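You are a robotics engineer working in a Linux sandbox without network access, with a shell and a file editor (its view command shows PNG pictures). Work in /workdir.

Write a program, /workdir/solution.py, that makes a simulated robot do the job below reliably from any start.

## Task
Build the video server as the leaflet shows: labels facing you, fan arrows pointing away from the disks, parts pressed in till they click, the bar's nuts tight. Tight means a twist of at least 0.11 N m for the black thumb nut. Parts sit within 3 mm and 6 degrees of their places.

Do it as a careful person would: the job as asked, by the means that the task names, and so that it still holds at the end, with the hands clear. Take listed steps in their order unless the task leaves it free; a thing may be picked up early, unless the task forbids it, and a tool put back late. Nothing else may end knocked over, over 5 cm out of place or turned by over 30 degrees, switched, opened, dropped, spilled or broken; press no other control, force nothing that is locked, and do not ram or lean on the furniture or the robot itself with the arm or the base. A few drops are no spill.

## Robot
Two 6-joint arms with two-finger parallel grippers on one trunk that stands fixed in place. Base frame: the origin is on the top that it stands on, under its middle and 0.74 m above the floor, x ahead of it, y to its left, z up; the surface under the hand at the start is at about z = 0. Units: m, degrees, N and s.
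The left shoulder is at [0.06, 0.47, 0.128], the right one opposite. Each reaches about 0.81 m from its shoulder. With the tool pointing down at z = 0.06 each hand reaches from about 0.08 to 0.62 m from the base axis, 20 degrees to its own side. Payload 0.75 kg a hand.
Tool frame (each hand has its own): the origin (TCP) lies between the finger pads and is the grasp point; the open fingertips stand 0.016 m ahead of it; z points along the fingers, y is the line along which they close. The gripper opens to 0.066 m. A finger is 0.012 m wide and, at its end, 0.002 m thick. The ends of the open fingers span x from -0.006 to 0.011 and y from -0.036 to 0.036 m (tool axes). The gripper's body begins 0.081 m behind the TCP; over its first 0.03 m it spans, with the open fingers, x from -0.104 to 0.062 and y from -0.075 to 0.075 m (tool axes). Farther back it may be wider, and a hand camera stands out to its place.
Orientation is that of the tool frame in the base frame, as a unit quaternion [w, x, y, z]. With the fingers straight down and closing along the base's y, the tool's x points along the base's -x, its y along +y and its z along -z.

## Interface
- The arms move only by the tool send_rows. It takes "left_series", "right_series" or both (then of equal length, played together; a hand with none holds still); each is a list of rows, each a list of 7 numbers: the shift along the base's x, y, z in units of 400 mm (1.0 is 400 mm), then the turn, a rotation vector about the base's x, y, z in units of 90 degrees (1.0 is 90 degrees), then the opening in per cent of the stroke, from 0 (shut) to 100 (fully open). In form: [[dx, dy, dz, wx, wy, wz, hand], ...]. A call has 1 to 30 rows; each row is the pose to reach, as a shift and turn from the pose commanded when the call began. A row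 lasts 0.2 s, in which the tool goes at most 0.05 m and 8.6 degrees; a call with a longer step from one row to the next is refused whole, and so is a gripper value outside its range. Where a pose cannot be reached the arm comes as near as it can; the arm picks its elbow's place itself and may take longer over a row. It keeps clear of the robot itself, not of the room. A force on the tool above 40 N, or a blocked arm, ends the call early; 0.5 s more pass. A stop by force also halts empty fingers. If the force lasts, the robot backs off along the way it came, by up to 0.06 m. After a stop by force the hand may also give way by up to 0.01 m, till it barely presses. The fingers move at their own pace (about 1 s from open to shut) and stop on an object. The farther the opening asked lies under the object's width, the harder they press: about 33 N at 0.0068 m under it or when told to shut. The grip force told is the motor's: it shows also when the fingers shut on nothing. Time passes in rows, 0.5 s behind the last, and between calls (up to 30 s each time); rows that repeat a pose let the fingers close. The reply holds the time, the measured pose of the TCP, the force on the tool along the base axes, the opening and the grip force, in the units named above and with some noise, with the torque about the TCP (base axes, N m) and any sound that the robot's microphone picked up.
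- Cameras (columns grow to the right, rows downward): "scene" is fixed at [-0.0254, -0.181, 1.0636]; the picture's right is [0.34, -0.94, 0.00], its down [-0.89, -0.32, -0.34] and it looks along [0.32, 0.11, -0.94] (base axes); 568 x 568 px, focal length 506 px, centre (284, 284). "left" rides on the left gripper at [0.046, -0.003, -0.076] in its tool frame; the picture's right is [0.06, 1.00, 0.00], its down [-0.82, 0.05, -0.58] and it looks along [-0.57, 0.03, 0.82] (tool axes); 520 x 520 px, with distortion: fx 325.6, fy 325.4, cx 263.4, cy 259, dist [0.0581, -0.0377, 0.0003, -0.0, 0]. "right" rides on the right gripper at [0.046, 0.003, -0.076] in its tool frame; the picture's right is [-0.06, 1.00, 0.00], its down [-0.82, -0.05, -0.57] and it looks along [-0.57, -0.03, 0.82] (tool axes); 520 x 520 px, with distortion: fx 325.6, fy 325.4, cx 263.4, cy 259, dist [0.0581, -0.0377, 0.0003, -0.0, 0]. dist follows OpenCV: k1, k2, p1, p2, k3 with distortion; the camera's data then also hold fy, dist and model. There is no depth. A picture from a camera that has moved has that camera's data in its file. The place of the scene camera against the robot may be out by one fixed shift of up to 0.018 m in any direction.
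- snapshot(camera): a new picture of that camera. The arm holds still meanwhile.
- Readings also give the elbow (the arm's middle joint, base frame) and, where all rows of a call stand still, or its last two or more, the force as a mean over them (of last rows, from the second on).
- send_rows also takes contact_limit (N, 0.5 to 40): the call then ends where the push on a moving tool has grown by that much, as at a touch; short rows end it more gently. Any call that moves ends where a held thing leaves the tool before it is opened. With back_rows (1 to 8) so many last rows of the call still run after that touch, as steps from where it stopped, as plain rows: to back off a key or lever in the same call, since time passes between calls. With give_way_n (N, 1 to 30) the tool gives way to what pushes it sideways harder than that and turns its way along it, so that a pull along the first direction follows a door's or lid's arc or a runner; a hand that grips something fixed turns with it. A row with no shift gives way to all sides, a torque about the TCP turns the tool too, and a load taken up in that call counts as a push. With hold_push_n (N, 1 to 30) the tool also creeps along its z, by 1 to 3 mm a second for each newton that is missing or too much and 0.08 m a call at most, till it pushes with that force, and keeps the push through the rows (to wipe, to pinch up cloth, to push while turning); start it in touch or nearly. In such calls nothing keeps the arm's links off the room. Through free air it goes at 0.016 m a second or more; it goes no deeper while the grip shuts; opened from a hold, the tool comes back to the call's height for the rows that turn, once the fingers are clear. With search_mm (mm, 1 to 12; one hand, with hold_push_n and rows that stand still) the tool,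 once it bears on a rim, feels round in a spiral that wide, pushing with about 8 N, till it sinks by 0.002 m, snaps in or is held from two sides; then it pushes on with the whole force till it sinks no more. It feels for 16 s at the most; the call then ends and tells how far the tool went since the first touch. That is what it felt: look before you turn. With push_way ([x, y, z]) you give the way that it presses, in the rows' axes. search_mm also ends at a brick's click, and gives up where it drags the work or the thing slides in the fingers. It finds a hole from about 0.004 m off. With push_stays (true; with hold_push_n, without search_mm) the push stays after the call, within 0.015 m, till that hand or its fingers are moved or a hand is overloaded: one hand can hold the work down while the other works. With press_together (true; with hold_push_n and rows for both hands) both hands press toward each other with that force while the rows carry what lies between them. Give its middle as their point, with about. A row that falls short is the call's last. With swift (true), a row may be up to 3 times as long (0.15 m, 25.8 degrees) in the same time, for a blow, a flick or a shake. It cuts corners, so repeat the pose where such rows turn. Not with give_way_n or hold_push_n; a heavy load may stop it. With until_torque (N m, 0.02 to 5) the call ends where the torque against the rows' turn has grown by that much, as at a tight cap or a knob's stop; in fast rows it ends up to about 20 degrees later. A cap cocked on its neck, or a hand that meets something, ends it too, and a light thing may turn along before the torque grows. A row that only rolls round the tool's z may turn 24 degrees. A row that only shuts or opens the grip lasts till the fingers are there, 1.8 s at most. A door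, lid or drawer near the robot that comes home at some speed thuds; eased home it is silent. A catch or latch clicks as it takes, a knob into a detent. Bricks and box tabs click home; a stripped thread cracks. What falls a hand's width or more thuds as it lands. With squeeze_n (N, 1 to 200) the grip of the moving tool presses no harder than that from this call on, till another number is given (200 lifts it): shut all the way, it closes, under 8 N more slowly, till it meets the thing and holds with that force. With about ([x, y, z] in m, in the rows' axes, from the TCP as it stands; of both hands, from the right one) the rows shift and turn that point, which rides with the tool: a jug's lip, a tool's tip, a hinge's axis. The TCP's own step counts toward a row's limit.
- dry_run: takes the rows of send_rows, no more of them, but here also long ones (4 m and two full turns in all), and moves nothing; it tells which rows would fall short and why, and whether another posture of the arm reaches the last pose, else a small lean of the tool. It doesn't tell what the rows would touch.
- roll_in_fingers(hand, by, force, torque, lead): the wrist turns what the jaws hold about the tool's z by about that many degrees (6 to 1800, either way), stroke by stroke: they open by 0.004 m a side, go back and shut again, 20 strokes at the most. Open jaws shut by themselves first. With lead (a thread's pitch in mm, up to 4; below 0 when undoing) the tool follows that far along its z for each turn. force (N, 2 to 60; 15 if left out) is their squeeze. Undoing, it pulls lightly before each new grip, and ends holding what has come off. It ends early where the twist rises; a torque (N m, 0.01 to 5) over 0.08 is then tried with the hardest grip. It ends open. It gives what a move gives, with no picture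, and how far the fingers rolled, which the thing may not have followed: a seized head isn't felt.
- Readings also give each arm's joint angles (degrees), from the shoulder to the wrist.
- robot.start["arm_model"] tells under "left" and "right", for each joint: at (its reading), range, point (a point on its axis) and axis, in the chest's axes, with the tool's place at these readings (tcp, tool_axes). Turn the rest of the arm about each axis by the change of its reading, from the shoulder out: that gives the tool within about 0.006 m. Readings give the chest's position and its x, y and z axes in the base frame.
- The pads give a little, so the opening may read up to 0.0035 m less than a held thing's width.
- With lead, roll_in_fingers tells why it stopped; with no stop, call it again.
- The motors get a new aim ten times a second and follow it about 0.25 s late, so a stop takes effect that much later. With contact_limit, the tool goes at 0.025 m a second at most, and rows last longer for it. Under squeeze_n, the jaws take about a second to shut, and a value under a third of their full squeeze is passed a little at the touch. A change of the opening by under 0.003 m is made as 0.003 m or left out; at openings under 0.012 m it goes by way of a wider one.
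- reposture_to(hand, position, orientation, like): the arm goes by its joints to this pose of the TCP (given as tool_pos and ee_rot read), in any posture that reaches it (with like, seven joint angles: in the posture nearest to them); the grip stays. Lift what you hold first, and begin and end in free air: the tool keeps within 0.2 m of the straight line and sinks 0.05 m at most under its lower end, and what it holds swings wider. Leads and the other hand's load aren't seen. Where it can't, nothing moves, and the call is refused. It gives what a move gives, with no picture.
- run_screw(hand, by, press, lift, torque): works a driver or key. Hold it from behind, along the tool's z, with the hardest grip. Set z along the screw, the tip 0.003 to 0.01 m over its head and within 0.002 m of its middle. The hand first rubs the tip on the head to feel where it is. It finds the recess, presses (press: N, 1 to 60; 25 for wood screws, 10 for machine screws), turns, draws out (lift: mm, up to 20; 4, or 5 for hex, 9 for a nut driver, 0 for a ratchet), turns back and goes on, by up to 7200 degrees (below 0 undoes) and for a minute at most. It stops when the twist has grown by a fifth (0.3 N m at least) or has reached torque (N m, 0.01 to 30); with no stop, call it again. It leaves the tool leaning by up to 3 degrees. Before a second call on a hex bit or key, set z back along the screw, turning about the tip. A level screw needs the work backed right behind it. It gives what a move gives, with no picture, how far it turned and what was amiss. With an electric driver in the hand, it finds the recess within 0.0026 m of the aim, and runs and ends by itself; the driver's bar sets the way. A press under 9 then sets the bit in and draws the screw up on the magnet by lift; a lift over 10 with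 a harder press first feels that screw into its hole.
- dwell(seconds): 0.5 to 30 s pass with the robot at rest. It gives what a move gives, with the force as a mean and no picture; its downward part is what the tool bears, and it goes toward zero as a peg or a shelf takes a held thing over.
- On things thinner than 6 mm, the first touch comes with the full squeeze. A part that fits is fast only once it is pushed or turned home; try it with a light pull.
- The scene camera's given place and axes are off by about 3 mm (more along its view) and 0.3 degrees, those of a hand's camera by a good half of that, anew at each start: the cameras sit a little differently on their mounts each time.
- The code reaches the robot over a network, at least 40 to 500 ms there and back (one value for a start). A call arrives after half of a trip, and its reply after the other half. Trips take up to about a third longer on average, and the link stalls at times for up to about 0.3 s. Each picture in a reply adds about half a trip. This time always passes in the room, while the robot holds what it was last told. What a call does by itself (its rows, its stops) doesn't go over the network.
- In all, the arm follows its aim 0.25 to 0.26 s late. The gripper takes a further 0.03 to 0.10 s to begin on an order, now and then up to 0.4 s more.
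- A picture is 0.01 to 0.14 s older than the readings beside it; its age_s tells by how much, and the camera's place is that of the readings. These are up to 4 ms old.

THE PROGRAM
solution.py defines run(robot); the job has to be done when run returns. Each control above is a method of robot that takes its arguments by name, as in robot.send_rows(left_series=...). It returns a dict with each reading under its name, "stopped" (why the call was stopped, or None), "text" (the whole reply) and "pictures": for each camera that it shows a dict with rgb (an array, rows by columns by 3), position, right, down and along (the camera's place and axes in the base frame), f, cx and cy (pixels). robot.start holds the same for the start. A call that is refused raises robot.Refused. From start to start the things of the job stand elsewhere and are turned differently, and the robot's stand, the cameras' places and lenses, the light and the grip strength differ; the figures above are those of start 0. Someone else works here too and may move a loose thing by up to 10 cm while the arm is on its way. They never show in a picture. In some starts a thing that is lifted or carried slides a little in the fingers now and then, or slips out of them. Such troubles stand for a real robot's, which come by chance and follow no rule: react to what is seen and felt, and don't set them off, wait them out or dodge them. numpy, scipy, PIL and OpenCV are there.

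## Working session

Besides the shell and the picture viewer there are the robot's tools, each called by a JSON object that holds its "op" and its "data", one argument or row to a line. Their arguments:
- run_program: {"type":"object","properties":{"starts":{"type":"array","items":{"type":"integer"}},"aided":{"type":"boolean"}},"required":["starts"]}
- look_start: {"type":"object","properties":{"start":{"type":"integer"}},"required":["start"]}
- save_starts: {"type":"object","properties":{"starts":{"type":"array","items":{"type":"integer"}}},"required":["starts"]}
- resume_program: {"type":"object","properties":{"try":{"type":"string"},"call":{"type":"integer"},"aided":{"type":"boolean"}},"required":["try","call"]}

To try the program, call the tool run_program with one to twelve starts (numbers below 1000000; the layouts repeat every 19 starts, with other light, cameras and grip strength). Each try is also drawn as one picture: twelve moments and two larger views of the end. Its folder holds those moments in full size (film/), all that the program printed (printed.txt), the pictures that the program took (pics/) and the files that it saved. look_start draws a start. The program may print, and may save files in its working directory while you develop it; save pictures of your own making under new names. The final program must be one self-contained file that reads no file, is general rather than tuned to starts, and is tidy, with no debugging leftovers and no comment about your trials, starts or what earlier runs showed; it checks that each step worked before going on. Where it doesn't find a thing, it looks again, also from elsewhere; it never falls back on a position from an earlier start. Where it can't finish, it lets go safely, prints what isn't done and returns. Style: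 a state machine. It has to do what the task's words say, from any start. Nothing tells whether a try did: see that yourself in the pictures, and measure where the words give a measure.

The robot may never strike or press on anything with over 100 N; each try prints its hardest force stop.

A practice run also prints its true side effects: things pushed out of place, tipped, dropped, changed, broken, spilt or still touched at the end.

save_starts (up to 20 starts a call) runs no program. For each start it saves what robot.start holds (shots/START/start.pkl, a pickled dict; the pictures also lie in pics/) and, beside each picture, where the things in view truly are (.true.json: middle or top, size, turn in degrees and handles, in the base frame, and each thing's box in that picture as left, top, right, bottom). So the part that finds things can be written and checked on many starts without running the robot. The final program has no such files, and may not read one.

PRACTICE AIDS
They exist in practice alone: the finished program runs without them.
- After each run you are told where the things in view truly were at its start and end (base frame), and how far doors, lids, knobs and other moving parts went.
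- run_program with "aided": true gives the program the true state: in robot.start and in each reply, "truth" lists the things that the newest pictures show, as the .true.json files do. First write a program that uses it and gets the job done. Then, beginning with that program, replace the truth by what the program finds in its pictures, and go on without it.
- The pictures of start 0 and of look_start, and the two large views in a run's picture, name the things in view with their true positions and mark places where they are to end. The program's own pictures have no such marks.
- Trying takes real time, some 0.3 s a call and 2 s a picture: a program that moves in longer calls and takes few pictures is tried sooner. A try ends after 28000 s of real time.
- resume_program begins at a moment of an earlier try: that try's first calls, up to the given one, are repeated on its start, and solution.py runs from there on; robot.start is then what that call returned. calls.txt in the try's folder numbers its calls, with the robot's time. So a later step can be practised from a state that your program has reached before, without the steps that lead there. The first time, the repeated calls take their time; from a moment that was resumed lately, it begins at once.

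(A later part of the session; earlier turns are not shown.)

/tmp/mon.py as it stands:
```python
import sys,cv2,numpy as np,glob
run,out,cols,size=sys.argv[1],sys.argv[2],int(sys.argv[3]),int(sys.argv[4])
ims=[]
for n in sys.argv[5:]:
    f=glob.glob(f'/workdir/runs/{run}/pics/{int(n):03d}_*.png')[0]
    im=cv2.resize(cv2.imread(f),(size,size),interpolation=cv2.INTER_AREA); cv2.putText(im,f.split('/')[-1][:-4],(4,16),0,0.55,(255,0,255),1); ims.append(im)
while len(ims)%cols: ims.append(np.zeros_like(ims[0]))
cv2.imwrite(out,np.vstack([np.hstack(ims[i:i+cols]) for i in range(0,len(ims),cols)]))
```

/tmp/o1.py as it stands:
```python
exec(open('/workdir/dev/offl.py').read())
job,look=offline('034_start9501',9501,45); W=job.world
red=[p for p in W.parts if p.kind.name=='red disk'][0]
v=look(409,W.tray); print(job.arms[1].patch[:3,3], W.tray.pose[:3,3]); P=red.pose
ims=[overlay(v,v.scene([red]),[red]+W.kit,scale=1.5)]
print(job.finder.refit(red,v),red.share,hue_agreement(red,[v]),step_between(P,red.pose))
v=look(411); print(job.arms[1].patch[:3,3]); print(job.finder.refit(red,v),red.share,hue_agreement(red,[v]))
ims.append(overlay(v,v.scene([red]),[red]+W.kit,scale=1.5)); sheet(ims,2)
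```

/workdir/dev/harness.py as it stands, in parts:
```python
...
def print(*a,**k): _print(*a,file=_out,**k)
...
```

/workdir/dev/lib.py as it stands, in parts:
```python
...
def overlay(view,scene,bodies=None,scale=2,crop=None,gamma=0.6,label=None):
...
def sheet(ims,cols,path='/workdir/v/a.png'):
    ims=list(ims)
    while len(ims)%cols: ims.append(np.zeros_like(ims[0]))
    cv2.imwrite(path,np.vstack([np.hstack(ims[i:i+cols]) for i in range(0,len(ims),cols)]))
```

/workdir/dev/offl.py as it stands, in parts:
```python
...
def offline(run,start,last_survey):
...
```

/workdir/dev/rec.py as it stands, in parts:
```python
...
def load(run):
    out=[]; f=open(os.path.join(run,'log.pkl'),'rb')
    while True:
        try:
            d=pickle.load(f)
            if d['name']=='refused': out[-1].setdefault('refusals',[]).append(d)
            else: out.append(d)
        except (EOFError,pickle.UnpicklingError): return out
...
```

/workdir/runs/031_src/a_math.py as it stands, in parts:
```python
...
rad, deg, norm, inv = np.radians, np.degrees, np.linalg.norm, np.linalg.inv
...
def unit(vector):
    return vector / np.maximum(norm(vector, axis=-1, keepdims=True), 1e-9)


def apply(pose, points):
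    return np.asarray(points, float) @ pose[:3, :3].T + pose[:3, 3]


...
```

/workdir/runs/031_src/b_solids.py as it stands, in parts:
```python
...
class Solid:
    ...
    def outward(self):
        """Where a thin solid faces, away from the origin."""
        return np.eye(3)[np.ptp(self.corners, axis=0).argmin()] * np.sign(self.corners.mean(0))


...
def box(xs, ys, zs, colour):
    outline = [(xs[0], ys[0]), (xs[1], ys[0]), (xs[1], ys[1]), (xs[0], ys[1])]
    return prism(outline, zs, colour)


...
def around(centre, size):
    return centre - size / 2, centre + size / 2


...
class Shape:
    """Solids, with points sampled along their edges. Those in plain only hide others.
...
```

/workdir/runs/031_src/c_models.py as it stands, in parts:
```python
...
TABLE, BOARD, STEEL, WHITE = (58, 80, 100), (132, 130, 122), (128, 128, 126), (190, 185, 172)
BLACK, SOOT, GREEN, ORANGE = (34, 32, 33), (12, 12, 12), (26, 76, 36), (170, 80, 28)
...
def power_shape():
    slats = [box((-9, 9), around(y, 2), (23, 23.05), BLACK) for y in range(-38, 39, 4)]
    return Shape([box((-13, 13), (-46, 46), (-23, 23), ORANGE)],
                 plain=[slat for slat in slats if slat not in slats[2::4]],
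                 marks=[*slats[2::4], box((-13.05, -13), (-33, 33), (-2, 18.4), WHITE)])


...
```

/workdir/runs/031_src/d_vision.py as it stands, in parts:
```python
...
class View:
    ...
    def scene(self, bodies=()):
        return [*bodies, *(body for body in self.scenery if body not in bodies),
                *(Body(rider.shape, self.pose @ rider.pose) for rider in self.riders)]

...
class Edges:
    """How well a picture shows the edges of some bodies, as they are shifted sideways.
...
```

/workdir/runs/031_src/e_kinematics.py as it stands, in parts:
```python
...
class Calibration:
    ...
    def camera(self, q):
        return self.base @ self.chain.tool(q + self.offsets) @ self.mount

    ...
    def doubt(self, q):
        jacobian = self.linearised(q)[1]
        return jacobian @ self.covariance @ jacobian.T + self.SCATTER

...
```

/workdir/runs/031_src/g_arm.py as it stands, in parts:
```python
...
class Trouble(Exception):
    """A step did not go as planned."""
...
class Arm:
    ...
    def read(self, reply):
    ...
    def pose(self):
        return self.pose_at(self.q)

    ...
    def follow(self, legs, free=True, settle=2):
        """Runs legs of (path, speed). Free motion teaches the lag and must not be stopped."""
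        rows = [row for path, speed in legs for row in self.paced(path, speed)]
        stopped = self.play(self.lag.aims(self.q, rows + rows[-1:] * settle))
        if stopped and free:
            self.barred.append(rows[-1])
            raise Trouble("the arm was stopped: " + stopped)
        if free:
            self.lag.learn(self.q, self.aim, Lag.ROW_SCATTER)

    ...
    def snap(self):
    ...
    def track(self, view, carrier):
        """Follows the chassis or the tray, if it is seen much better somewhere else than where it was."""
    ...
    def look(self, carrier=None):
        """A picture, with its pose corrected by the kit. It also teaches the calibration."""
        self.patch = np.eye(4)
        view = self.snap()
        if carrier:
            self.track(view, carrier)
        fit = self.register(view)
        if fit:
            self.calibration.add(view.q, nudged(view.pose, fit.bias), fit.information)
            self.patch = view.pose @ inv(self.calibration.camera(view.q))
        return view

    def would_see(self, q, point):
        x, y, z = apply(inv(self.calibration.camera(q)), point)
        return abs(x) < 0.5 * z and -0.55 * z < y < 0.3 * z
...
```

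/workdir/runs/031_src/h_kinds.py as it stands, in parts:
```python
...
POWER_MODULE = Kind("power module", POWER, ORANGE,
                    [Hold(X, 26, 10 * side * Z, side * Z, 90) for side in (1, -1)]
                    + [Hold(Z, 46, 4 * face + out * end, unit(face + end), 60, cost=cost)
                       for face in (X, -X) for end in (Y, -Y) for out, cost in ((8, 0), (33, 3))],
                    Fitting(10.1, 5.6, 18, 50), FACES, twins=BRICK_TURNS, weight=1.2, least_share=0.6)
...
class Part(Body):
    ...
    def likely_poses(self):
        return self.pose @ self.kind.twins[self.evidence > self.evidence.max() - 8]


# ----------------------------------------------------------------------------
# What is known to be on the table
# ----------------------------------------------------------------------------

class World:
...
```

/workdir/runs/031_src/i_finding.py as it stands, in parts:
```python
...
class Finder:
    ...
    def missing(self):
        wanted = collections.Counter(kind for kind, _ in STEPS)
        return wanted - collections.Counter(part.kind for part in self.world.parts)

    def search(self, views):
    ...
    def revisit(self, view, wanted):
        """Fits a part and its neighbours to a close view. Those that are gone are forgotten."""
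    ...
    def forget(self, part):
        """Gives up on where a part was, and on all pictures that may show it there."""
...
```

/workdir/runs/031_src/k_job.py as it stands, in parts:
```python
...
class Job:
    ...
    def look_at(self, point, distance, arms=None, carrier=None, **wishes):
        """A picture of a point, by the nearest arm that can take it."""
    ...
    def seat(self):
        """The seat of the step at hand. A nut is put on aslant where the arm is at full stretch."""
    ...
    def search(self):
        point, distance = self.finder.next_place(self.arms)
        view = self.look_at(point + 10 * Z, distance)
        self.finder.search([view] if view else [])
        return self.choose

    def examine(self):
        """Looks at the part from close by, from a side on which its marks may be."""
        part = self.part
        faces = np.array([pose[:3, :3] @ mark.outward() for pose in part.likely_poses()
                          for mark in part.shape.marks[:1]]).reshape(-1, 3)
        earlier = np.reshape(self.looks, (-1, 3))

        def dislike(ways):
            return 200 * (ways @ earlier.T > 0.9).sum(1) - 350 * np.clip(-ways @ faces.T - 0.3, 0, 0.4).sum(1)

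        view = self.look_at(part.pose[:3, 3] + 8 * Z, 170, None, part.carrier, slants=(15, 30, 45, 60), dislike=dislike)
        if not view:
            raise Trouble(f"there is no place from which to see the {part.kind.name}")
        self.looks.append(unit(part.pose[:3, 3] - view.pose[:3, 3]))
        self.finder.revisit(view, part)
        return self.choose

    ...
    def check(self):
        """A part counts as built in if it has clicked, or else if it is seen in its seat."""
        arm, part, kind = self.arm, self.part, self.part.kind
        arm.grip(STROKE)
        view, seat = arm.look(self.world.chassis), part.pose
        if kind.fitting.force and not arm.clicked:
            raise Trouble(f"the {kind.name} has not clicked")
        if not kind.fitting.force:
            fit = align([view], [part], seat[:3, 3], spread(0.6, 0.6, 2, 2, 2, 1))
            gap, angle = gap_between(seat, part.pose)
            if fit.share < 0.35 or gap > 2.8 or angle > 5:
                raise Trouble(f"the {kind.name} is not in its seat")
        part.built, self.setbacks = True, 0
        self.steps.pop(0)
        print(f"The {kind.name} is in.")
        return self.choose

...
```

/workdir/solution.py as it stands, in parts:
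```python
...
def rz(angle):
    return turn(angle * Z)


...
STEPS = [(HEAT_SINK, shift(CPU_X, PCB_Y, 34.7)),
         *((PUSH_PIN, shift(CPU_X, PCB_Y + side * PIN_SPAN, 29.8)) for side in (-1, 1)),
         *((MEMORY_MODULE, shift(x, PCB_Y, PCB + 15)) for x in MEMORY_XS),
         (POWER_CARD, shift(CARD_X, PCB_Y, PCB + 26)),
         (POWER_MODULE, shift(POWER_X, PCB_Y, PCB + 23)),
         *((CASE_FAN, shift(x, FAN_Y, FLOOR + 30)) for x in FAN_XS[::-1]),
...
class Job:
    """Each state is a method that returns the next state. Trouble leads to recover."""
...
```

View /workdir/v/a.png

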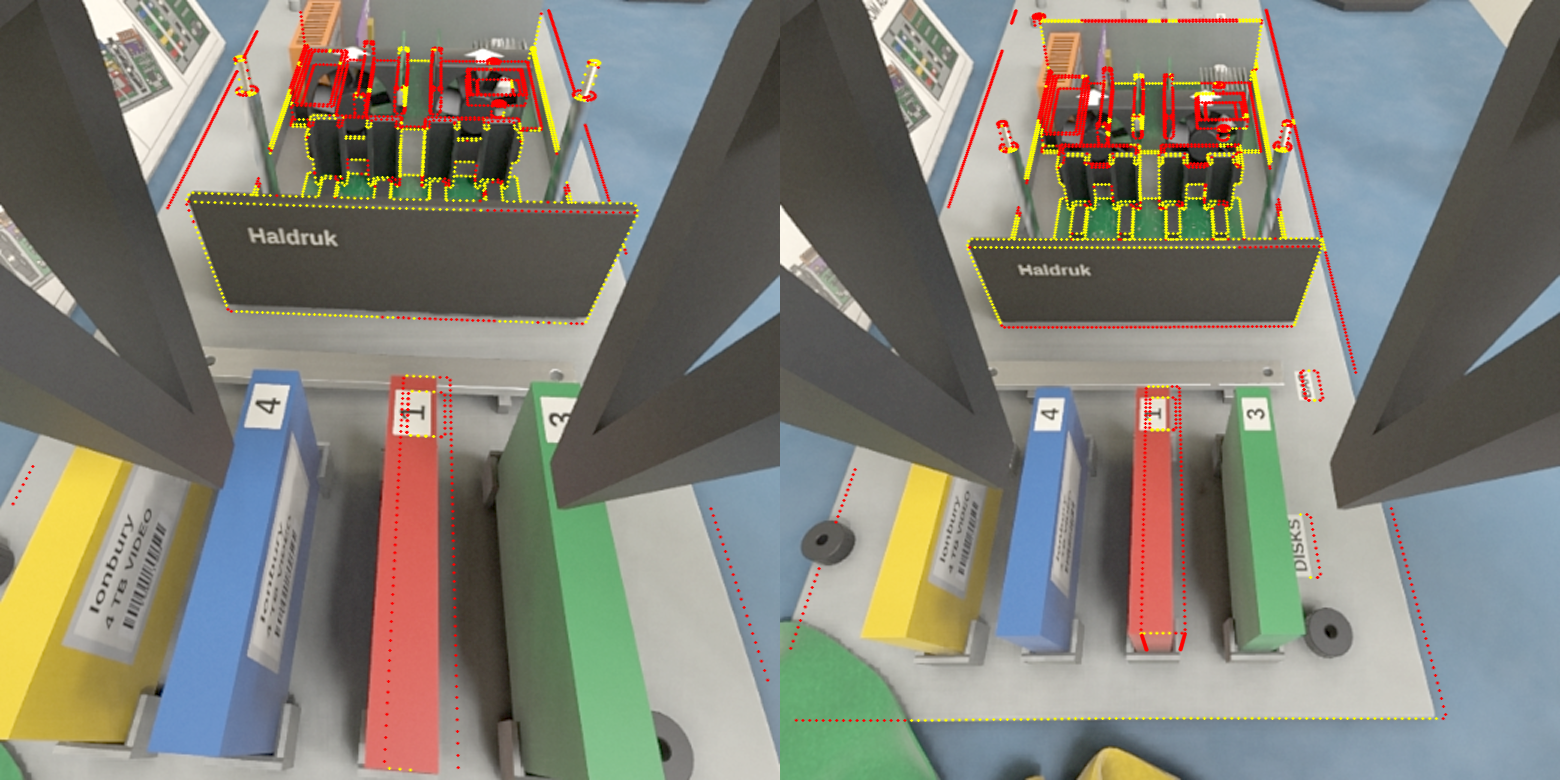

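```bash
cd /workdir && grep -h "moved tray" runs/0[23]*/out.txt | head -30; echo; grep -c "moved chassis" runs/0[23]*/out.txt | grep -v ":0" | head -20; cat > /tmp/o2.py <<'E'
exec(open('/workdir/dev/offl.py').read())
job,look=offline('034_start9504',9504,46); W=job.world; F=job.finder
for p in [p for p in W.parts if p.kind in (POWER_MODULE,)]: F.forget(p)
v=look(327); F.search([v]); P=[p for p in W.parts if p.kind is POWER_MODULE][0]; print(P.pose[:3,3],P.evidence)
_rm=read_marks
def read_marks(part,view):
    out=[]; pose=part.pose; 
    for k,part.pose in enumerate(pose@part.kind.twins[:2]):
        m=part.shape.marks[-1]; c=apply(part.pose,m.corners.mean(0)); n=part.pose[:3,:3]@m.outward()
        e=Edges(view,view.scene([part]),[part],part.pose[:3,3],reach=1.5,marks_only=True)
        if e.count:
            lab=np.abs(apply(inv(part.pose),e.points)[:,0])>12
            out.append('cos %.2f n %d lab %.1f slat %.1f'%(n@unit(view.pose[:3,3]-c),lab.sum(),(e.weight*(e.likeness.max(1)-.5))[lab].sum(),(e.weight*(e.likeness.max(1)-.5))[~lab].sum()))
    part.pose=pose; _rm(part,view); print('    ',out,part.evidence.round(1),(part.pose[:3,0]).round(1))
ims=[]
for n in (329,331,333,336):
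    v=look(n); print(n); F.revisit(v,P); ims.append(overlay(v,v.scene([P]),[P],crop=(P.pose[:3,3],130)))
for first,*ns in ((351,353,355,358),(371,373,375,378),(393,395,397,400)):
    F.forget(P); v=look(first); F.search([v]); P=[p for p in W.parts if p.kind is POWER_MODULE][0]
    for n in ns:
        v=look(n); print(n); F.revisit(v,P)
        if n in (353,373): ims.append(overlay(v,v.scene([P]),[P],crop=(P.pose[:3,3],130)))
sheet(ims,3)
for n in (586,595,599,601,611,629,631,648,652,655,666,686,688,705,709,711,720,733,736,750,754,756,763,785):
    print(n,end=' '); look(n,W.chassis)
print(W.chassis.pose[:3,3])
E
time python /tmp/o2.py
```

```text
      moved tray [-1.5 -1.4 -0.5]
      moved tray [-2.8  1.   0.2]
      moved tray [ 3.5 -0.9 -0.1]
      moved tray [-2.9  0.5  0. ]
      moved tray [ 0.6 -0.5 -0.2]

runs/020_start68/out.txt:3
runs/020_start70/out.txt:1
runs/023_start84/out.txt:2
runs/028_start87/out.txt:1
runs/030_start101/out.txt:2
  memory module [ -13.  -305.1   23.1] up [ 0. -0.  1.] share 0.76 ev [18. -5.]
  memory module [ -54.7 -305.2   23.4] up [0.01 0.   1.  ] share 0.71 ev [ 0. -8.]
  camera power card [  32.2 -310.5   34.3] up [ 0.01 -0.01  1.  ] share 0.64 ev [14.  0.]
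  red disk [ -5.  304.6  46.9] up [0. 0. 1.] share 0.61 ev [ 92. -77.]
  yellow disk [ 84.5 305.   47.1] up [-0.01  0.01  1.  ] share 0.69 ev [ 28. -22.]
  green disk [-49.9 304.8  46.9] up [0. 0. 1.] share 0.69 ev [ 48. -56.]
  blue disk [ 40.1 304.7  46.7] up [-0.  0.  1.] share 0.39 ev [ 30. -15.]
  disk clamp bar [  9.9 204.9  20. ] up [ 0. -0.  1.] share 0.81 ev [0.]
  power module [ -93.  -449.5   12.9] up [ 1. -0. -0.] share 0.66 ev [  2. -99.   0. -69.]
  heat sink [ 129.9 -204.8   22.9] up [0.02 0.01 1.  ] share 0.70 ev [0.]
  case fan [  35.7 -205.4   38.3] up [ 0.01 -0.01  1.  ] share 0.70 ev [112.   0.   0. -53. -18. -53. -15. -15.]
  case fan [ 199.2 -254.9   16.2] up [-0.06 -0.99 -0.1 ] share 0.68 ev [126. 126. 106.  32.   0. -92. -27.   0.]
  thumb nut [133.   59.4  14.5] up [ 0. -0.  1.] share 0.81 ev [0.]
  thumb nut [250.2 270.8   6. ] up [ 0. -0.  1.] share 0.76 ev [0.]
  push pin [  91.8 -363.7   14.5] up [ 1.  0. -0.] share 0.78 ev [0.]
  push pin [-113.2 -355.    14.3] up [ 1.  0. -0.] share 0.75 ev [0.]
[-196.54 -182.26   23.38] [47.81 46.45  0.    0.  ]
329
     ['cos 0.15 n 0 lab 0.0 slat 61.8', 'cos -0.30 n 0 lab 0.0 slat 61.4'] [109.6 107.9   0.    0. ] [-1.   0.3  0. ]
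331
     ['cos -0.32 n 0 lab 0.0 slat 63.6', 'cos 0.17 n 0 lab 0.0 slat 63.6'] [173.2 171.5   0.    0. ] [-1.   0.3  0. ]
333
     ['cos -0.38 n 0 lab 0.0 slat 58.6', 'cos 0.24 n 0 lab 0.0 slat 58.8'] [231.8 230.3   0.    0. ] [-1.   0.3  0. ]
336
     ['cos -0.12 n 0 lab 0.0 slat 62.2', 'cos -0.06 n 0 lab 0.0 slat 61.3'] [294.  291.7   0.    0. ] [-1.   0.3 -0. ]
     ['cos -0.01 n 0 lab 0.0 slat 58.8', 'cos -0.14 n 0 lab 0.0 slat 60.3'] [60.3 58.8  0.   0. ] [-1.  -0.3 -0. ]
353
     ['cos 0.32 n 64 lab -12.1 slat 56.3', 'cos -0.45 n 0 lab 0.0 slat 55.6'] [114.3 104.5   0.    0. ] [ 1.   0.3 -0. ]
355
     ['cos -0.29 n 0 lab 0.0 slat 62.7', 'cos 0.14 n 0 lab 0.0 slat 62.8'] [177.1 167.3   0.    0. ] [ 1.   0.3 -0. ]
358
     ['cos -0.07 n 0 lab 0.0 slat 52.6', 'cos -0.12 n 0 lab 0.0 slat 54.3'] [229.7 221.7   0.    0. ] [ 1.   0.3 -0. ]
     ['cos -0.12 n 0 lab 0.0 slat 61.0', 'cos -0.04 n 0 lab 0.0 slat 59.9'] [61.  59.9  0.   0. ] [-1.   0.3 -0. ]
373
     ['cos -0.24 n 0 lab 0.0 slat 65.2', 'cos 0.10 n 0 lab 0.0 slat 61.4'] [126.2 121.3   0.    0. ] [-1.   0.3  0. ]
375
     ['cos 0.18 n 0 lab 0.0 slat 61.7', 'cos -0.32 n 0 lab 0.0 slat 62.1'] [187.9 183.4   0.    0. ] [-1.   0.3  0. ]
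378
     ['cos -0.12 n 0 lab 0.0 slat 62.1', 'cos -0.06 n 0 lab 0.0 slat 61.2'] [250.  244.6   0.    0. ] [-1.   0.3 -0. ]
     ['cos -0.12 n 0 lab 0.0 slat 61.4', 'cos -0.04 n 0 lab 0.0 slat 60.3'] [61.4 60.3  0.   0. ] [-1.   0.3 -0. ]
395
     ['cos -0.24 n 0 lab 0.0 slat 65.4', 'cos 0.09 n 0 lab 0.0 slat 61.5'] [126.8 121.7   0.    0. ] [-1.   0.3  0. ]
397
     ['cos 0.18 n 0 lab 0.0 slat 62.2', 'cos -0.33 n 0 lab 0.0 slat 62.6'] [189.  184.4   0.    0. ] [-1.   0.3  0. ]
400
     ['cos -0.12 n 0 lab 0.0 slat 61.9', 'cos -0.06 n 0 lab 0.0 slat 61.1'] [250.9 245.4   0.    0. ] [-1.   0.3  0. ]
586 595 599 601 611 629 631 648 652       moved chassis [-2.4 -1.8 -0.8]
655 666 686 688 705 709 711 720 733 736 750 754 756 763 785 [-2.36 -1.79 -0.02]
real	0m24.981s
user	0m24.553s
sys	0m0.243s
```

```bash
cd /workdir && python /tmp/mon.py 034_start9504 v/b.png 5 320 595 655 705 711 720 733 736 750 754 756 763 785; ls runs/034_start9504/film; tail -60 runs/034_start9504/calls.txt | awk '{printf "%s %s %s | ", $1,$2,$4}'; python - <<'E'
import cv2,glob,numpy as np
fs=sorted(glob.glob('/workdir/runs/034_start9504/film/*'))
ims=[cv2.imread(f) for f in fs]; print([(f[-20:],i.shape) for f,i in zip(fs,ims)])
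E
```

```text
00_0s.png
01_36s.png
02_84s.png
03_122s.png
04_173s.png
05_250s.png
06_310s.png
07_435s.png
08_602s.png
09_749s.png
10_877s.png
11_990s.png
675 917.5 reposture_to | 676 918.4 reposture_to | 677 919.2 reposture_to | 678 920.2 send_rows | 679 921.8 send_rows | 680 921.9 snapshot | 681 925.0 send_rows | 682 925.1 snapshot | 683 926.5 reposture_to | 684 927.3 reposture_to | 685 928.1 reposture_to | 686 928.9 reposture_to | 687 929.7 reposture_to | 688 930.6 reposture_to | 689 931.4 reposture_to | 690 933.6 send_rows | 691 935.2 send_rows | 692 936.0 reposture_to | 693 937.0 send_rows | 694 938.5 send_rows | 695 939.6 send_rows | 696 939.7 snapshot | 697 940.9 send_rows | 698 942.1 send_rows | 699 943.9 send_rows | 700 944.0 snapshot | 701 951.1 send_rows | 702 951.2 snapshot | 703 952.8 send_rows | 704 953.6 reposture_to | 705 954.5 reposture_to | 706 955.4 reposture_to | 707 956.4 send_rows | 708 958.6 send_rows | 709 958.7 snapshot | 710 960.0 reposture_to | 711 960.8 reposture_to | 712 961.6 reposture_to | 713 962.4 reposture_to | 714 963.3 reposture_to | 715 964.1 reposture_to | 716 964.9 reposture_to | 717 965.7 reposture_to | 718 966.5 reposture_to | 719 967.4 reposture_to | 720 968.2 reposture_to | 721 969.0 reposture_to | 722 973.9 send_rows | 723 974.7 reposture_to | 724 976.9 send_rows | 725 978.5 send_rows | 726 979.4 reposture_to | 727 980.4 send_rows | 728 981.8 send_rows | 729 983.0 send_rows | 730 983.1 snapshot | 731 984.3 send_rows | 732 985.1 send_rows | 733 986.5 send_rows | 734 990.2 send_rows | [('t9504/film/00_0s.png', (400, 640, 3)), ('9504/film/01_36s.png', (400, 640, 3)), ('9504/film/02_84s.png', (400, 640, 3)), ('504/film/03_122s.png', (400, 640, 3)), ('504/film/04_173s.png', (400, 640, 3)), ('504/film/05_250s.png', (400, 640, 3)), ('504/film/06_310s.png',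 (400, 640, 3)), ('504/film/07_435s.png', (400, 640, 3)), ('504/film/08_602s.png', (400, 640, 3)), ('504/film/09_749s.png', (400, 640, 3)), ('504/film/10_877s.png', (400, 640, 3)), ('504/film/11_990s.png', (400, 640, 3))]
```

View /workdir/v/b.png

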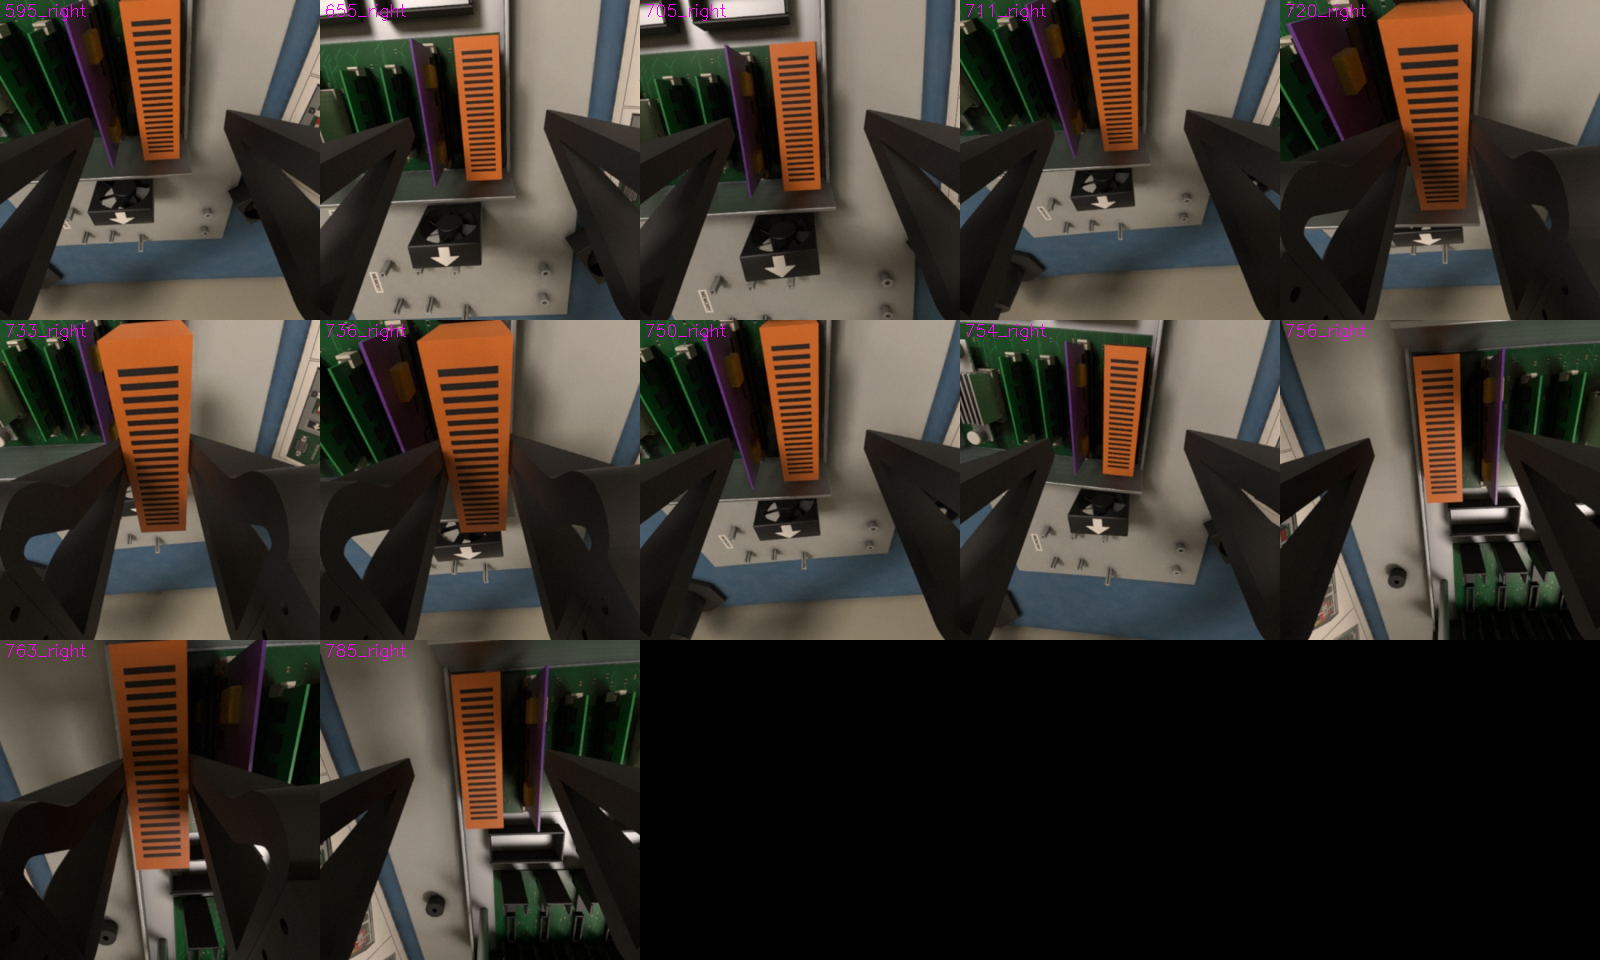

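```bash
cd /workdir && cp -r src runs/034_src && python - <<'E'
def ed(f,a,b):
    t=open(f).read(); assert t.count(a)==1,(f,a,t.count(a)); open(f,'w').write(t.replace(a,b))
ed('src/c_models.py','''    slats = [box((-9, 9), around(y, 2), (23, 23.05), BLACK) for y in range(-38, 39, 4)]
    return Shape([box((-13, 13), (-46, 46), (-23, 23), ORANGE)],
                 plain=[slat for slat in slats if slat not in slats[2::4]],
                 marks=[*slats[2::4], box((-13.05, -13), (-33, 33), (-2, 18.4), WHITE)])
''','''    """The slats that serve as marks lie evenly about the middle, so only the label tells the ends apart."""
    slats = [box((-9, 9), around(y, 2), (23, 23.05), BLACK) for y in range(-38, 39, 4)]
    marks = [*slats[2::5], box((-13.05, -13), (-33, 33), (-2, 18.4), WHITE)]
    return Shape([box((-13, 13), (-46, 46), (-23, 23), ORANGE)],
                 plain=[slat for slat in slats if slat not in marks], marks=marks)
''')
ed('src/g_arm.py','''        """A picture, with its pose corrected by the kit. It also teaches the calibration."""
        self.patch = np.eye(4)
        view = self.snap()
        if carrier:
            self.track(view, carrier)
''','''        """A picture, with its pose corrected by the kit. It also teaches the calibration. The chassis
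        slides easily, but the tray is taken to have moved only if the corrected view says so."""
        self.patch = np.eye(4)
        view = self.snap()
        if carrier is self.world.chassis:
            self.track(view, carrier)
''')
ed('src/g_arm.py','''            self.patch = view.pose @ inv(self.calibration.camera(view.q))
        return view
''','''            self.patch = view.pose @ inv(self.calibration.camera(view.q))
        if carrier is self.world.tray:
            self.track(view, carrier)
        return view
''')
ed('src/k_job.py','''        view = self.look_at(point + 10 * Z, distance)
''','''        racked = any(kind.racks and not kind.ups for kind in self.finder.missing())
        view = self.look_at(point + 10 * Z, distance, carrier=self.world.tray if racked else None)
''')
ed('src/k_job.py','''        """Looks at the part from close by, from a side on which its marks may be."""
        part = self.part
        faces = np.array([pose[:3, :3] @ mark.outward() for pose in part.likely_poses()
                          for mark in part.shape.marks[:1]]).reshape(-1, 3)
        earlier = np.reshape(self.looks, (-1, 3))
''','''        """Looks at the part from close by, from a side that tells its likely poses apart."""
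        part = self.part
        faces, earlier = part.telling_sides(), np.reshape(self.looks, (-1, 3))
''')
ed('src/h_kinds.py','''        return self.pose @ self.kind.twins[self.evidence > self.evidence.max() - 8]
''','''        return self.pose @ self.kind.twins[self.evidence > self.evidence.max() - 8]

    def telling_sides(self):
        """The ways that a mark may face: the first one whose side is in doubt."""
        sides = [self.likely_poses()[:, :3, :3] @ mark.outward() for mark in self.shape.marks]
        return max(sides, key=lambda ways: np.ptp(ways, axis=0).max() > 0.5, default=np.zeros((0, 3)))
''')
ed('src/k_job.py','''        """A part counts as built in if it has clicked, or else if it is seen in its seat."""
''','''        """A part counts as built in if it has clicked, or else if it is seen in its seat. One that
        keeps failing may be the wrong way round, so its marks are read anew."""
''')
ed('src/k_job.py','''        if kind.fitting.force and not arm.clicked:
            raise Trouble(f"the {kind.name} has not clicked")
''','''        if kind.fitting.force and not arm.clicked:
            if part.failures in (3, 4):
                part.evidence[:] = 0
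            raise Trouble(f"the {kind.name} has not clicked")
''')
E
python -c "print([y for y in range(-38,39,4)][2::5])"
(python /tmp/o1.py | tail -5) & (python /tmp/o2.py | sed -n '17,45p'); wait
grep -H "left the tool" runs/0[123]*/printed.txt runs/0[123]*/out.txt 2>/dev/null | grep Trouble | sed 's/the arm was stopped: //; s/: the held thing.*//' | head -50
```

```text
[-30, -10, 10, 30]
  push pin [ 120.6 -131.2   14.7] up [ 1.  0. -0.] share 0.75 ev [0.]
[0.33 0.04 0.08] [-0.  0.  0.]
True 0.7714131260244785 0.999534 [-0.26 -0.6   0.26  0.17 -0.31  0.1 ]
[0.   0.13 0.26]
True 0.6545596160999225 0.9995976
[-196.54 -182.26   23.37] [37.57 37.57  0.    0.  ]
329
     ['cos 0.15 n 0 lab 0.0 slat 49.5', 'cos -0.30 n 0 lab 0.0 slat 49.5'] [87.1 87.1  0.   0. ] [-1.   0.3  0. ]
331
     ['cos -0.32 n 0 lab 0.0 slat 47.0', 'cos 0.17 n 0 lab 0.0 slat 47.0'] [134.1 134.1   0.    0. ] [-1.   0.3  0. ]
333
     ['cos -0.38 n 0 lab 0.0 slat 47.0', 'cos 0.24 n 0 lab 0.0 slat 47.0'] [181.2 181.2   0.    0. ] [-1.   0.3  0. ]
336
     ['cos -0.12 n 0 lab 0.0 slat 49.8', 'cos -0.06 n 0 lab 0.0 slat 49.8'] [231. 231.   0.   0.] [-1.   0.3 -0. ]
     ['cos -0.01 n 0 lab 0.0 slat 47.8', 'cos -0.14 n 0 lab 0.0 slat 47.8'] [47.8 47.8  0.   0. ] [1.  0.3 0. ]
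353
     ['cos -0.45 n 0 lab 0.0 slat 44.9', 'cos 0.32 n 64 lab -12.0 slat 44.9'] [92.8 80.8  0.   0. ] [ 1.   0.3 -0. ]
355
     ['cos -0.29 n 0 lab 0.0 slat 50.2', 'cos 0.14 n 0 lab 0.0 slat 50.2'] [143. 131.   0.   0.] [ 1.   0.3 -0. ]
358
     ['cos -0.07 n 0 lab 0.0 slat 43.1', 'cos -0.12 n 0 lab 0.0 slat 43.1'] [186.1 174.1   0.    0. ] [1.  0.3 0. ]
     ['cos -0.12 n 0 lab 0.0 slat 49.0', 'cos -0.04 n 0 lab 0.0 slat 49.0'] [49. 49.  0.  0.] [ 1.  -0.3  0. ]
373
     ['cos 0.09 n 0 lab 0.0 slat 52.2', 'cos -0.24 n 0 lab 0.0 slat 52.2'] [101.2 101.2   0.    0. ] [ 1.  -0.3 -0. ]
375
     ['cos -0.32 n 0 lab 0.0 slat 49.6', 'cos 0.18 n 0 lab 0.0 slat 49.6'] [150.8 150.8   0.    0. ] [ 1.  -0.3 -0. ]
378
     ['cos -0.06 n 0 lab 0.0 slat 49.7', 'cos -0.12 n 0 lab 0.0 slat 49.7'] [200.5 200.5   0.    0. ] [ 1.  -0.3  0. ]
     ['cos -0.12 n 0 lab 0.0 slat 49.2', 'cos -0.04 n 0 lab 0.0 slat 49.2'] [49.2 49.2  0.   0. ] [-1.   0.3 -0. ]
395
     ['cos -0.24 n 0 lab 0.0 slat 52.4', 'cos 0.09 n 0 lab 0.0 slat 52.4'] [101.6 101.6   0.    0. ] [-1.   0.3  0. ]
397
     ['cos 0.18 n 0 lab 0.0 slat 49.9', 'cos -0.33 n 0 lab 0.0 slat 49.9'] [151.4 151.4   0.    0. ] [-1.   0.3  0. ]
400
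runs/031_start109/printed.txt:Trouble in carry: stopped in row 7 (right hand)
runs/031_start109/printed.txt:Trouble in carry: stopped in row 6 (right hand)
runs/032_start3011/printed.txt:Trouble in carry: stopped in row 7 (right hand)
runs/032_start3011/printed.txt:Trouble in carry: stopped in row 6 (left hand)
runs/032_start3011/printed.txt:Trouble in carry: stopped in row 6 (left hand)
runs/034_start9502/printed.txt:Trouble in carry: stopped in row 22 (right hand)
runs/034_start9502/printed.txt:Trouble in carry: stopped in row 8 (right hand)
runs/034_start9504/printed.txt:Trouble in carry: stopped in row 28 (left hand)
runs/013_start28/out.txt:Trouble in carry: stopped in row 5 (left hand)
runs/018_start33/out.txt:Trouble in carry: stopped in row 5 (right hand)
runs/018_start33/out.txt:Trouble in carry: stopped in row 7 (left hand)
runs/020_start68/out.txt:Trouble in carry: stopped in row 5 (left hand)
runs/023_start74/out.txt:Trouble in carry: stopped in row 6 (left hand)
runs/028_start100/out.txt:Trouble in carry: stopped in row 6 (right hand)
runs/028_start100/out.txt:Trouble in carry: stopped in row 6 (left hand)
runs/028_start100/out.txt:Trouble in carry: stopped in row 5 (left hand)
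runs/028_start100/out.txt:Trouble in carry: stopped in row 7 (left hand)
runs/028_start94/out.txt:Trouble in carry: stopped in row 5 (left hand)
```

```bash
cd /workdir && cp solution.py runs/034_solution.py && cat > dev/t_fix.py <<'E'
exec(open('/workdir/dev/t_job.py').read())
_init=Job.__init__; _rel=Job.release; _plan=Job.plan; _S=dict(n=0)
def _init2(self,robot):
    _init(self,robot); _S['a']=abs(robot.start['left_tool_pos'][0]-FIRST)<1e-4
    self.steps=[STEPS[k] for k in ((9,10,5,6) if _S['a'] else (6,7))]
Job.__init__=_init2
def release(self):
    r=_rel(self)
    if not _S['a'] and self.transfer.role=='spot' and self.part.kind is POWER_MODULE and self.part.pose[2,2]>.9 and _S['n']<1:
        _S['n']+=1; print('FORGET'); self.finder.forget(self.part)
    return r
def plan(self):
    if _S['a'] and self.part.kind is POWER_MODULE and not _S['n'] and self.part.pose[2,2]>.9 and not self.arm.load:
        _S['n']=1; print('FLIP'); self.part.pose=self.part.pose@rz(180); self.part.evidence[:]=[999,0,0,0]
    return _plan(self)
Job.release=release; Job.plan=plan
E
python - <<'E'
import pickle
print("FIRST=%r"%pickle.load(open('/workdir/shots/9501/start.pkl','rb'))['left_tool_pos'][0],file=open('/workdir/dev/t_fix.py','a'))
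print([pickle.load(open(f'/workdir/shots/{s}/start.pkl','rb'))['left_tool_pos'] for s in (9501,9504)])
E
echo "exec(open('/workdir/dev/t_fix.py').read())" > solution.py; cp -r src runs/035_src; tail -1 dev/t_fix.py
```

```text
[[0.3151, 0.1599, 0.2562], [0.3143, 0.161, 0.2292]]
FIRST=0.3151
```

{"op": "run_program", "data": {
  "starts": [9501,9504]
}}

```text
start 9501: the program ran to its end; ended at 721 s after 492 calls; force stops 0; side effects: none; picture: runs/036_start9501/film.png
truly, at the start (base frame, m): disk clamp bar middle [0.345, 0.185, 0.02], turned -90.0 degrees; heat sink middle [0.465, -0.225, 0.022], turned -90.0 degrees; red disk drive middle [0.33, 0.285, 0.046], turned -90.0 degrees; yellow disk drive middle [0.42, 0.285, 0.046], turned -90.0 degrees; green disk drive middle [0.285, 0.285, 0.046], turned -90.0 degrees; blue disk drive middle [0.375, 0.285, 0.046], turned -90.0 degrees; black thumb nut middle [0.495, 0.284, 0.014], turned 5.0 degrees; case fan middle [0.28, -0.225, 0.038], turned -90.0 degrees; push pin middle [0.456, -0.151, 0.015], turned -34.0 degrees; black thumb nut middle [0.249, 0.327, 0.014], turned -69.0 degrees; case fan middle [0.37, -0.225, 0.038], turned -90.0 degrees; memory module middle [0.28, -0.325, 0.023], turned -90.0 degrees; memory module middle [0.322, -0.325, 0.023], turned -90.0 degrees; camera power card middle [0.367, -0.33, 0.034], turned -90.0 degrees; power module middle [0.401, -0.384, 0.021], turned -89.0 degrees; video server chassis middle [0.335, -0.017, 0.058], turned -90.0 degrees
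truly, at the end (base frame, m): disk clamp bar middle [0.346, 0.186, 0.02], turned -90.0 degrees; heat sink middle [0.465, -0.225, 0.022], turned -90.0 degrees; red disk drive middle [0.395, 0.075, 0.057], turned -99.0 degrees; yellow disk drive middle [0.431, 0.07, 0.057], turned -99.0 degrees; green disk drive middle [0.284, 0.286, 0.046], turned -90.0 degrees; blue disk drive middle [0.374, 0.286, 0.046], turned -90.0 degrees; black thumb nut middle [0.495, 0.285, 0.014], turned 5.0 degrees; case fan middle [0.28, -0.225, 0.038], turned -90.0 degrees; black thumb nut middle [0.248, 0.327, 0.014], turned -69.0 degrees; case fan middle [0.37, -0.225, 0.038], turned -90.0 degrees; push pin middle [0.557, -0.278, 0.007], turned -51.0 degrees; memory module middle [0.28, -0.325, 0.023], turned -90.0 degrees; memory module middle [0.322, -0.325, 0.023], turned -90.0 degrees; camera power card middle [0.462, -0.111, 0.052], turned -99.0 degrees; power module middle [0.413, -0.126, 0.08], turned -88.0 degrees; yellow cloth middle [0.337, 0.447, 0.019], its own corners [[0.226, 0.462, 0.005], [0.267, 0.435, 0.001], [0.4, 0.389, 0.001], [0.393, 0.546, 0.002]], 23% lying open
left 1 setbacks 10 cpu 50 rss 472

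start 9504: the program ran to its end; ended at 275 s after 175 calls; force stops 0; side effects: none; picture: runs/036_start9504/film.png
truly, at the start (base frame, m): disk clamp bar middle [0.345, 0.235, 0.02], turned -90.0 degrees; heat sink middle [0.465, -0.175, 0.022], turned -90.0 degrees; red disk drive middle [0.33, 0.335, 0.046], turned -90.0 degrees; yellow disk drive middle [0.419, 0.335, 0.047], turned -90.0 degrees; green disk drive middle [0.285, 0.335, 0.046], turned -90.0 degrees; blue disk drive middle [0.375, 0.335, 0.047], turned -90.0 degrees; black thumb nut middle [0.584, 0.301, 0.006], turned 130.0 degrees; case fan middle [0.534, -0.224, 0.018], turned 0.0 degrees; push pin middle [0.222, -0.325, 0.015], turned -25.0 degrees; black thumb nut middle [0.467, 0.089, 0.014], turned 132.0 degrees; case fan middle [0.37, -0.175, 0.038], turned -90.0 degrees; push pin middle [0.427, -0.333, 0.015], turned -51.0 degrees; memory module middle [0.28, -0.275, 0.023], turned -90.0 degrees; memory module middle [0.322, -0.275, 0.023], turned -90.0 degrees; camera power card middle [0.367, -0.28, 0.034], turned -90.0 degrees; power module middle [0.243, -0.418, 0.013], turned -151.0 degrees
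truly, at the end (base frame, m): disk clamp bar middle [0.344, 0.235, 0.02], turned -90.0 degrees; heat sink middle [0.464, -0.175, 0.022], turned -90.0 degrees; red disk drive middle [0.329, 0.335, 0.046], turned -90.0 degrees; yellow disk drive middle [0.419, 0.335, 0.047], turned -90.0 degrees; green disk drive middle [0.284, 0.335, 0.046], turned -90.0 degrees; blue disk drive middle [0.374, 0.335, 0.046], turned -90.0 degrees; case fan middle [0.534, -0.224, 0.017], turned 0.0 degrees; push pin middle [0.222, -0.325, 0.015], turned -25.0 degrees; black thumb nut middle [0.467, 0.089, 0.014], turned 132.0 degrees; case fan middle [0.377, 0.024, 0.045], turned -90.0 degrees; push pin middle [0.427, -0.333, 0.015], turned -50.0 degrees; memory module middle [0.28, -0.275, 0.023], turned -90.0 degrees; memory module middle [0.322, -0.275, 0.023], turned -90.0 degrees; camera power card middle [0.367, -0.28, 0.034], turned -90.0 degrees; power module middle [0.412, -0.06, 0.04], turned -90.0 degrees; yellow cloth middle [0.337, 0.497, 0.019], its own corners [[0.226, 0.512, 0.005], [0.267, 0.485, 0.001], [0.4, 0.439, 0.001], [0.393, 0.596, 0.002]], 23% lying open
left 0 setbacks 0 cpu 26 rss 488
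```

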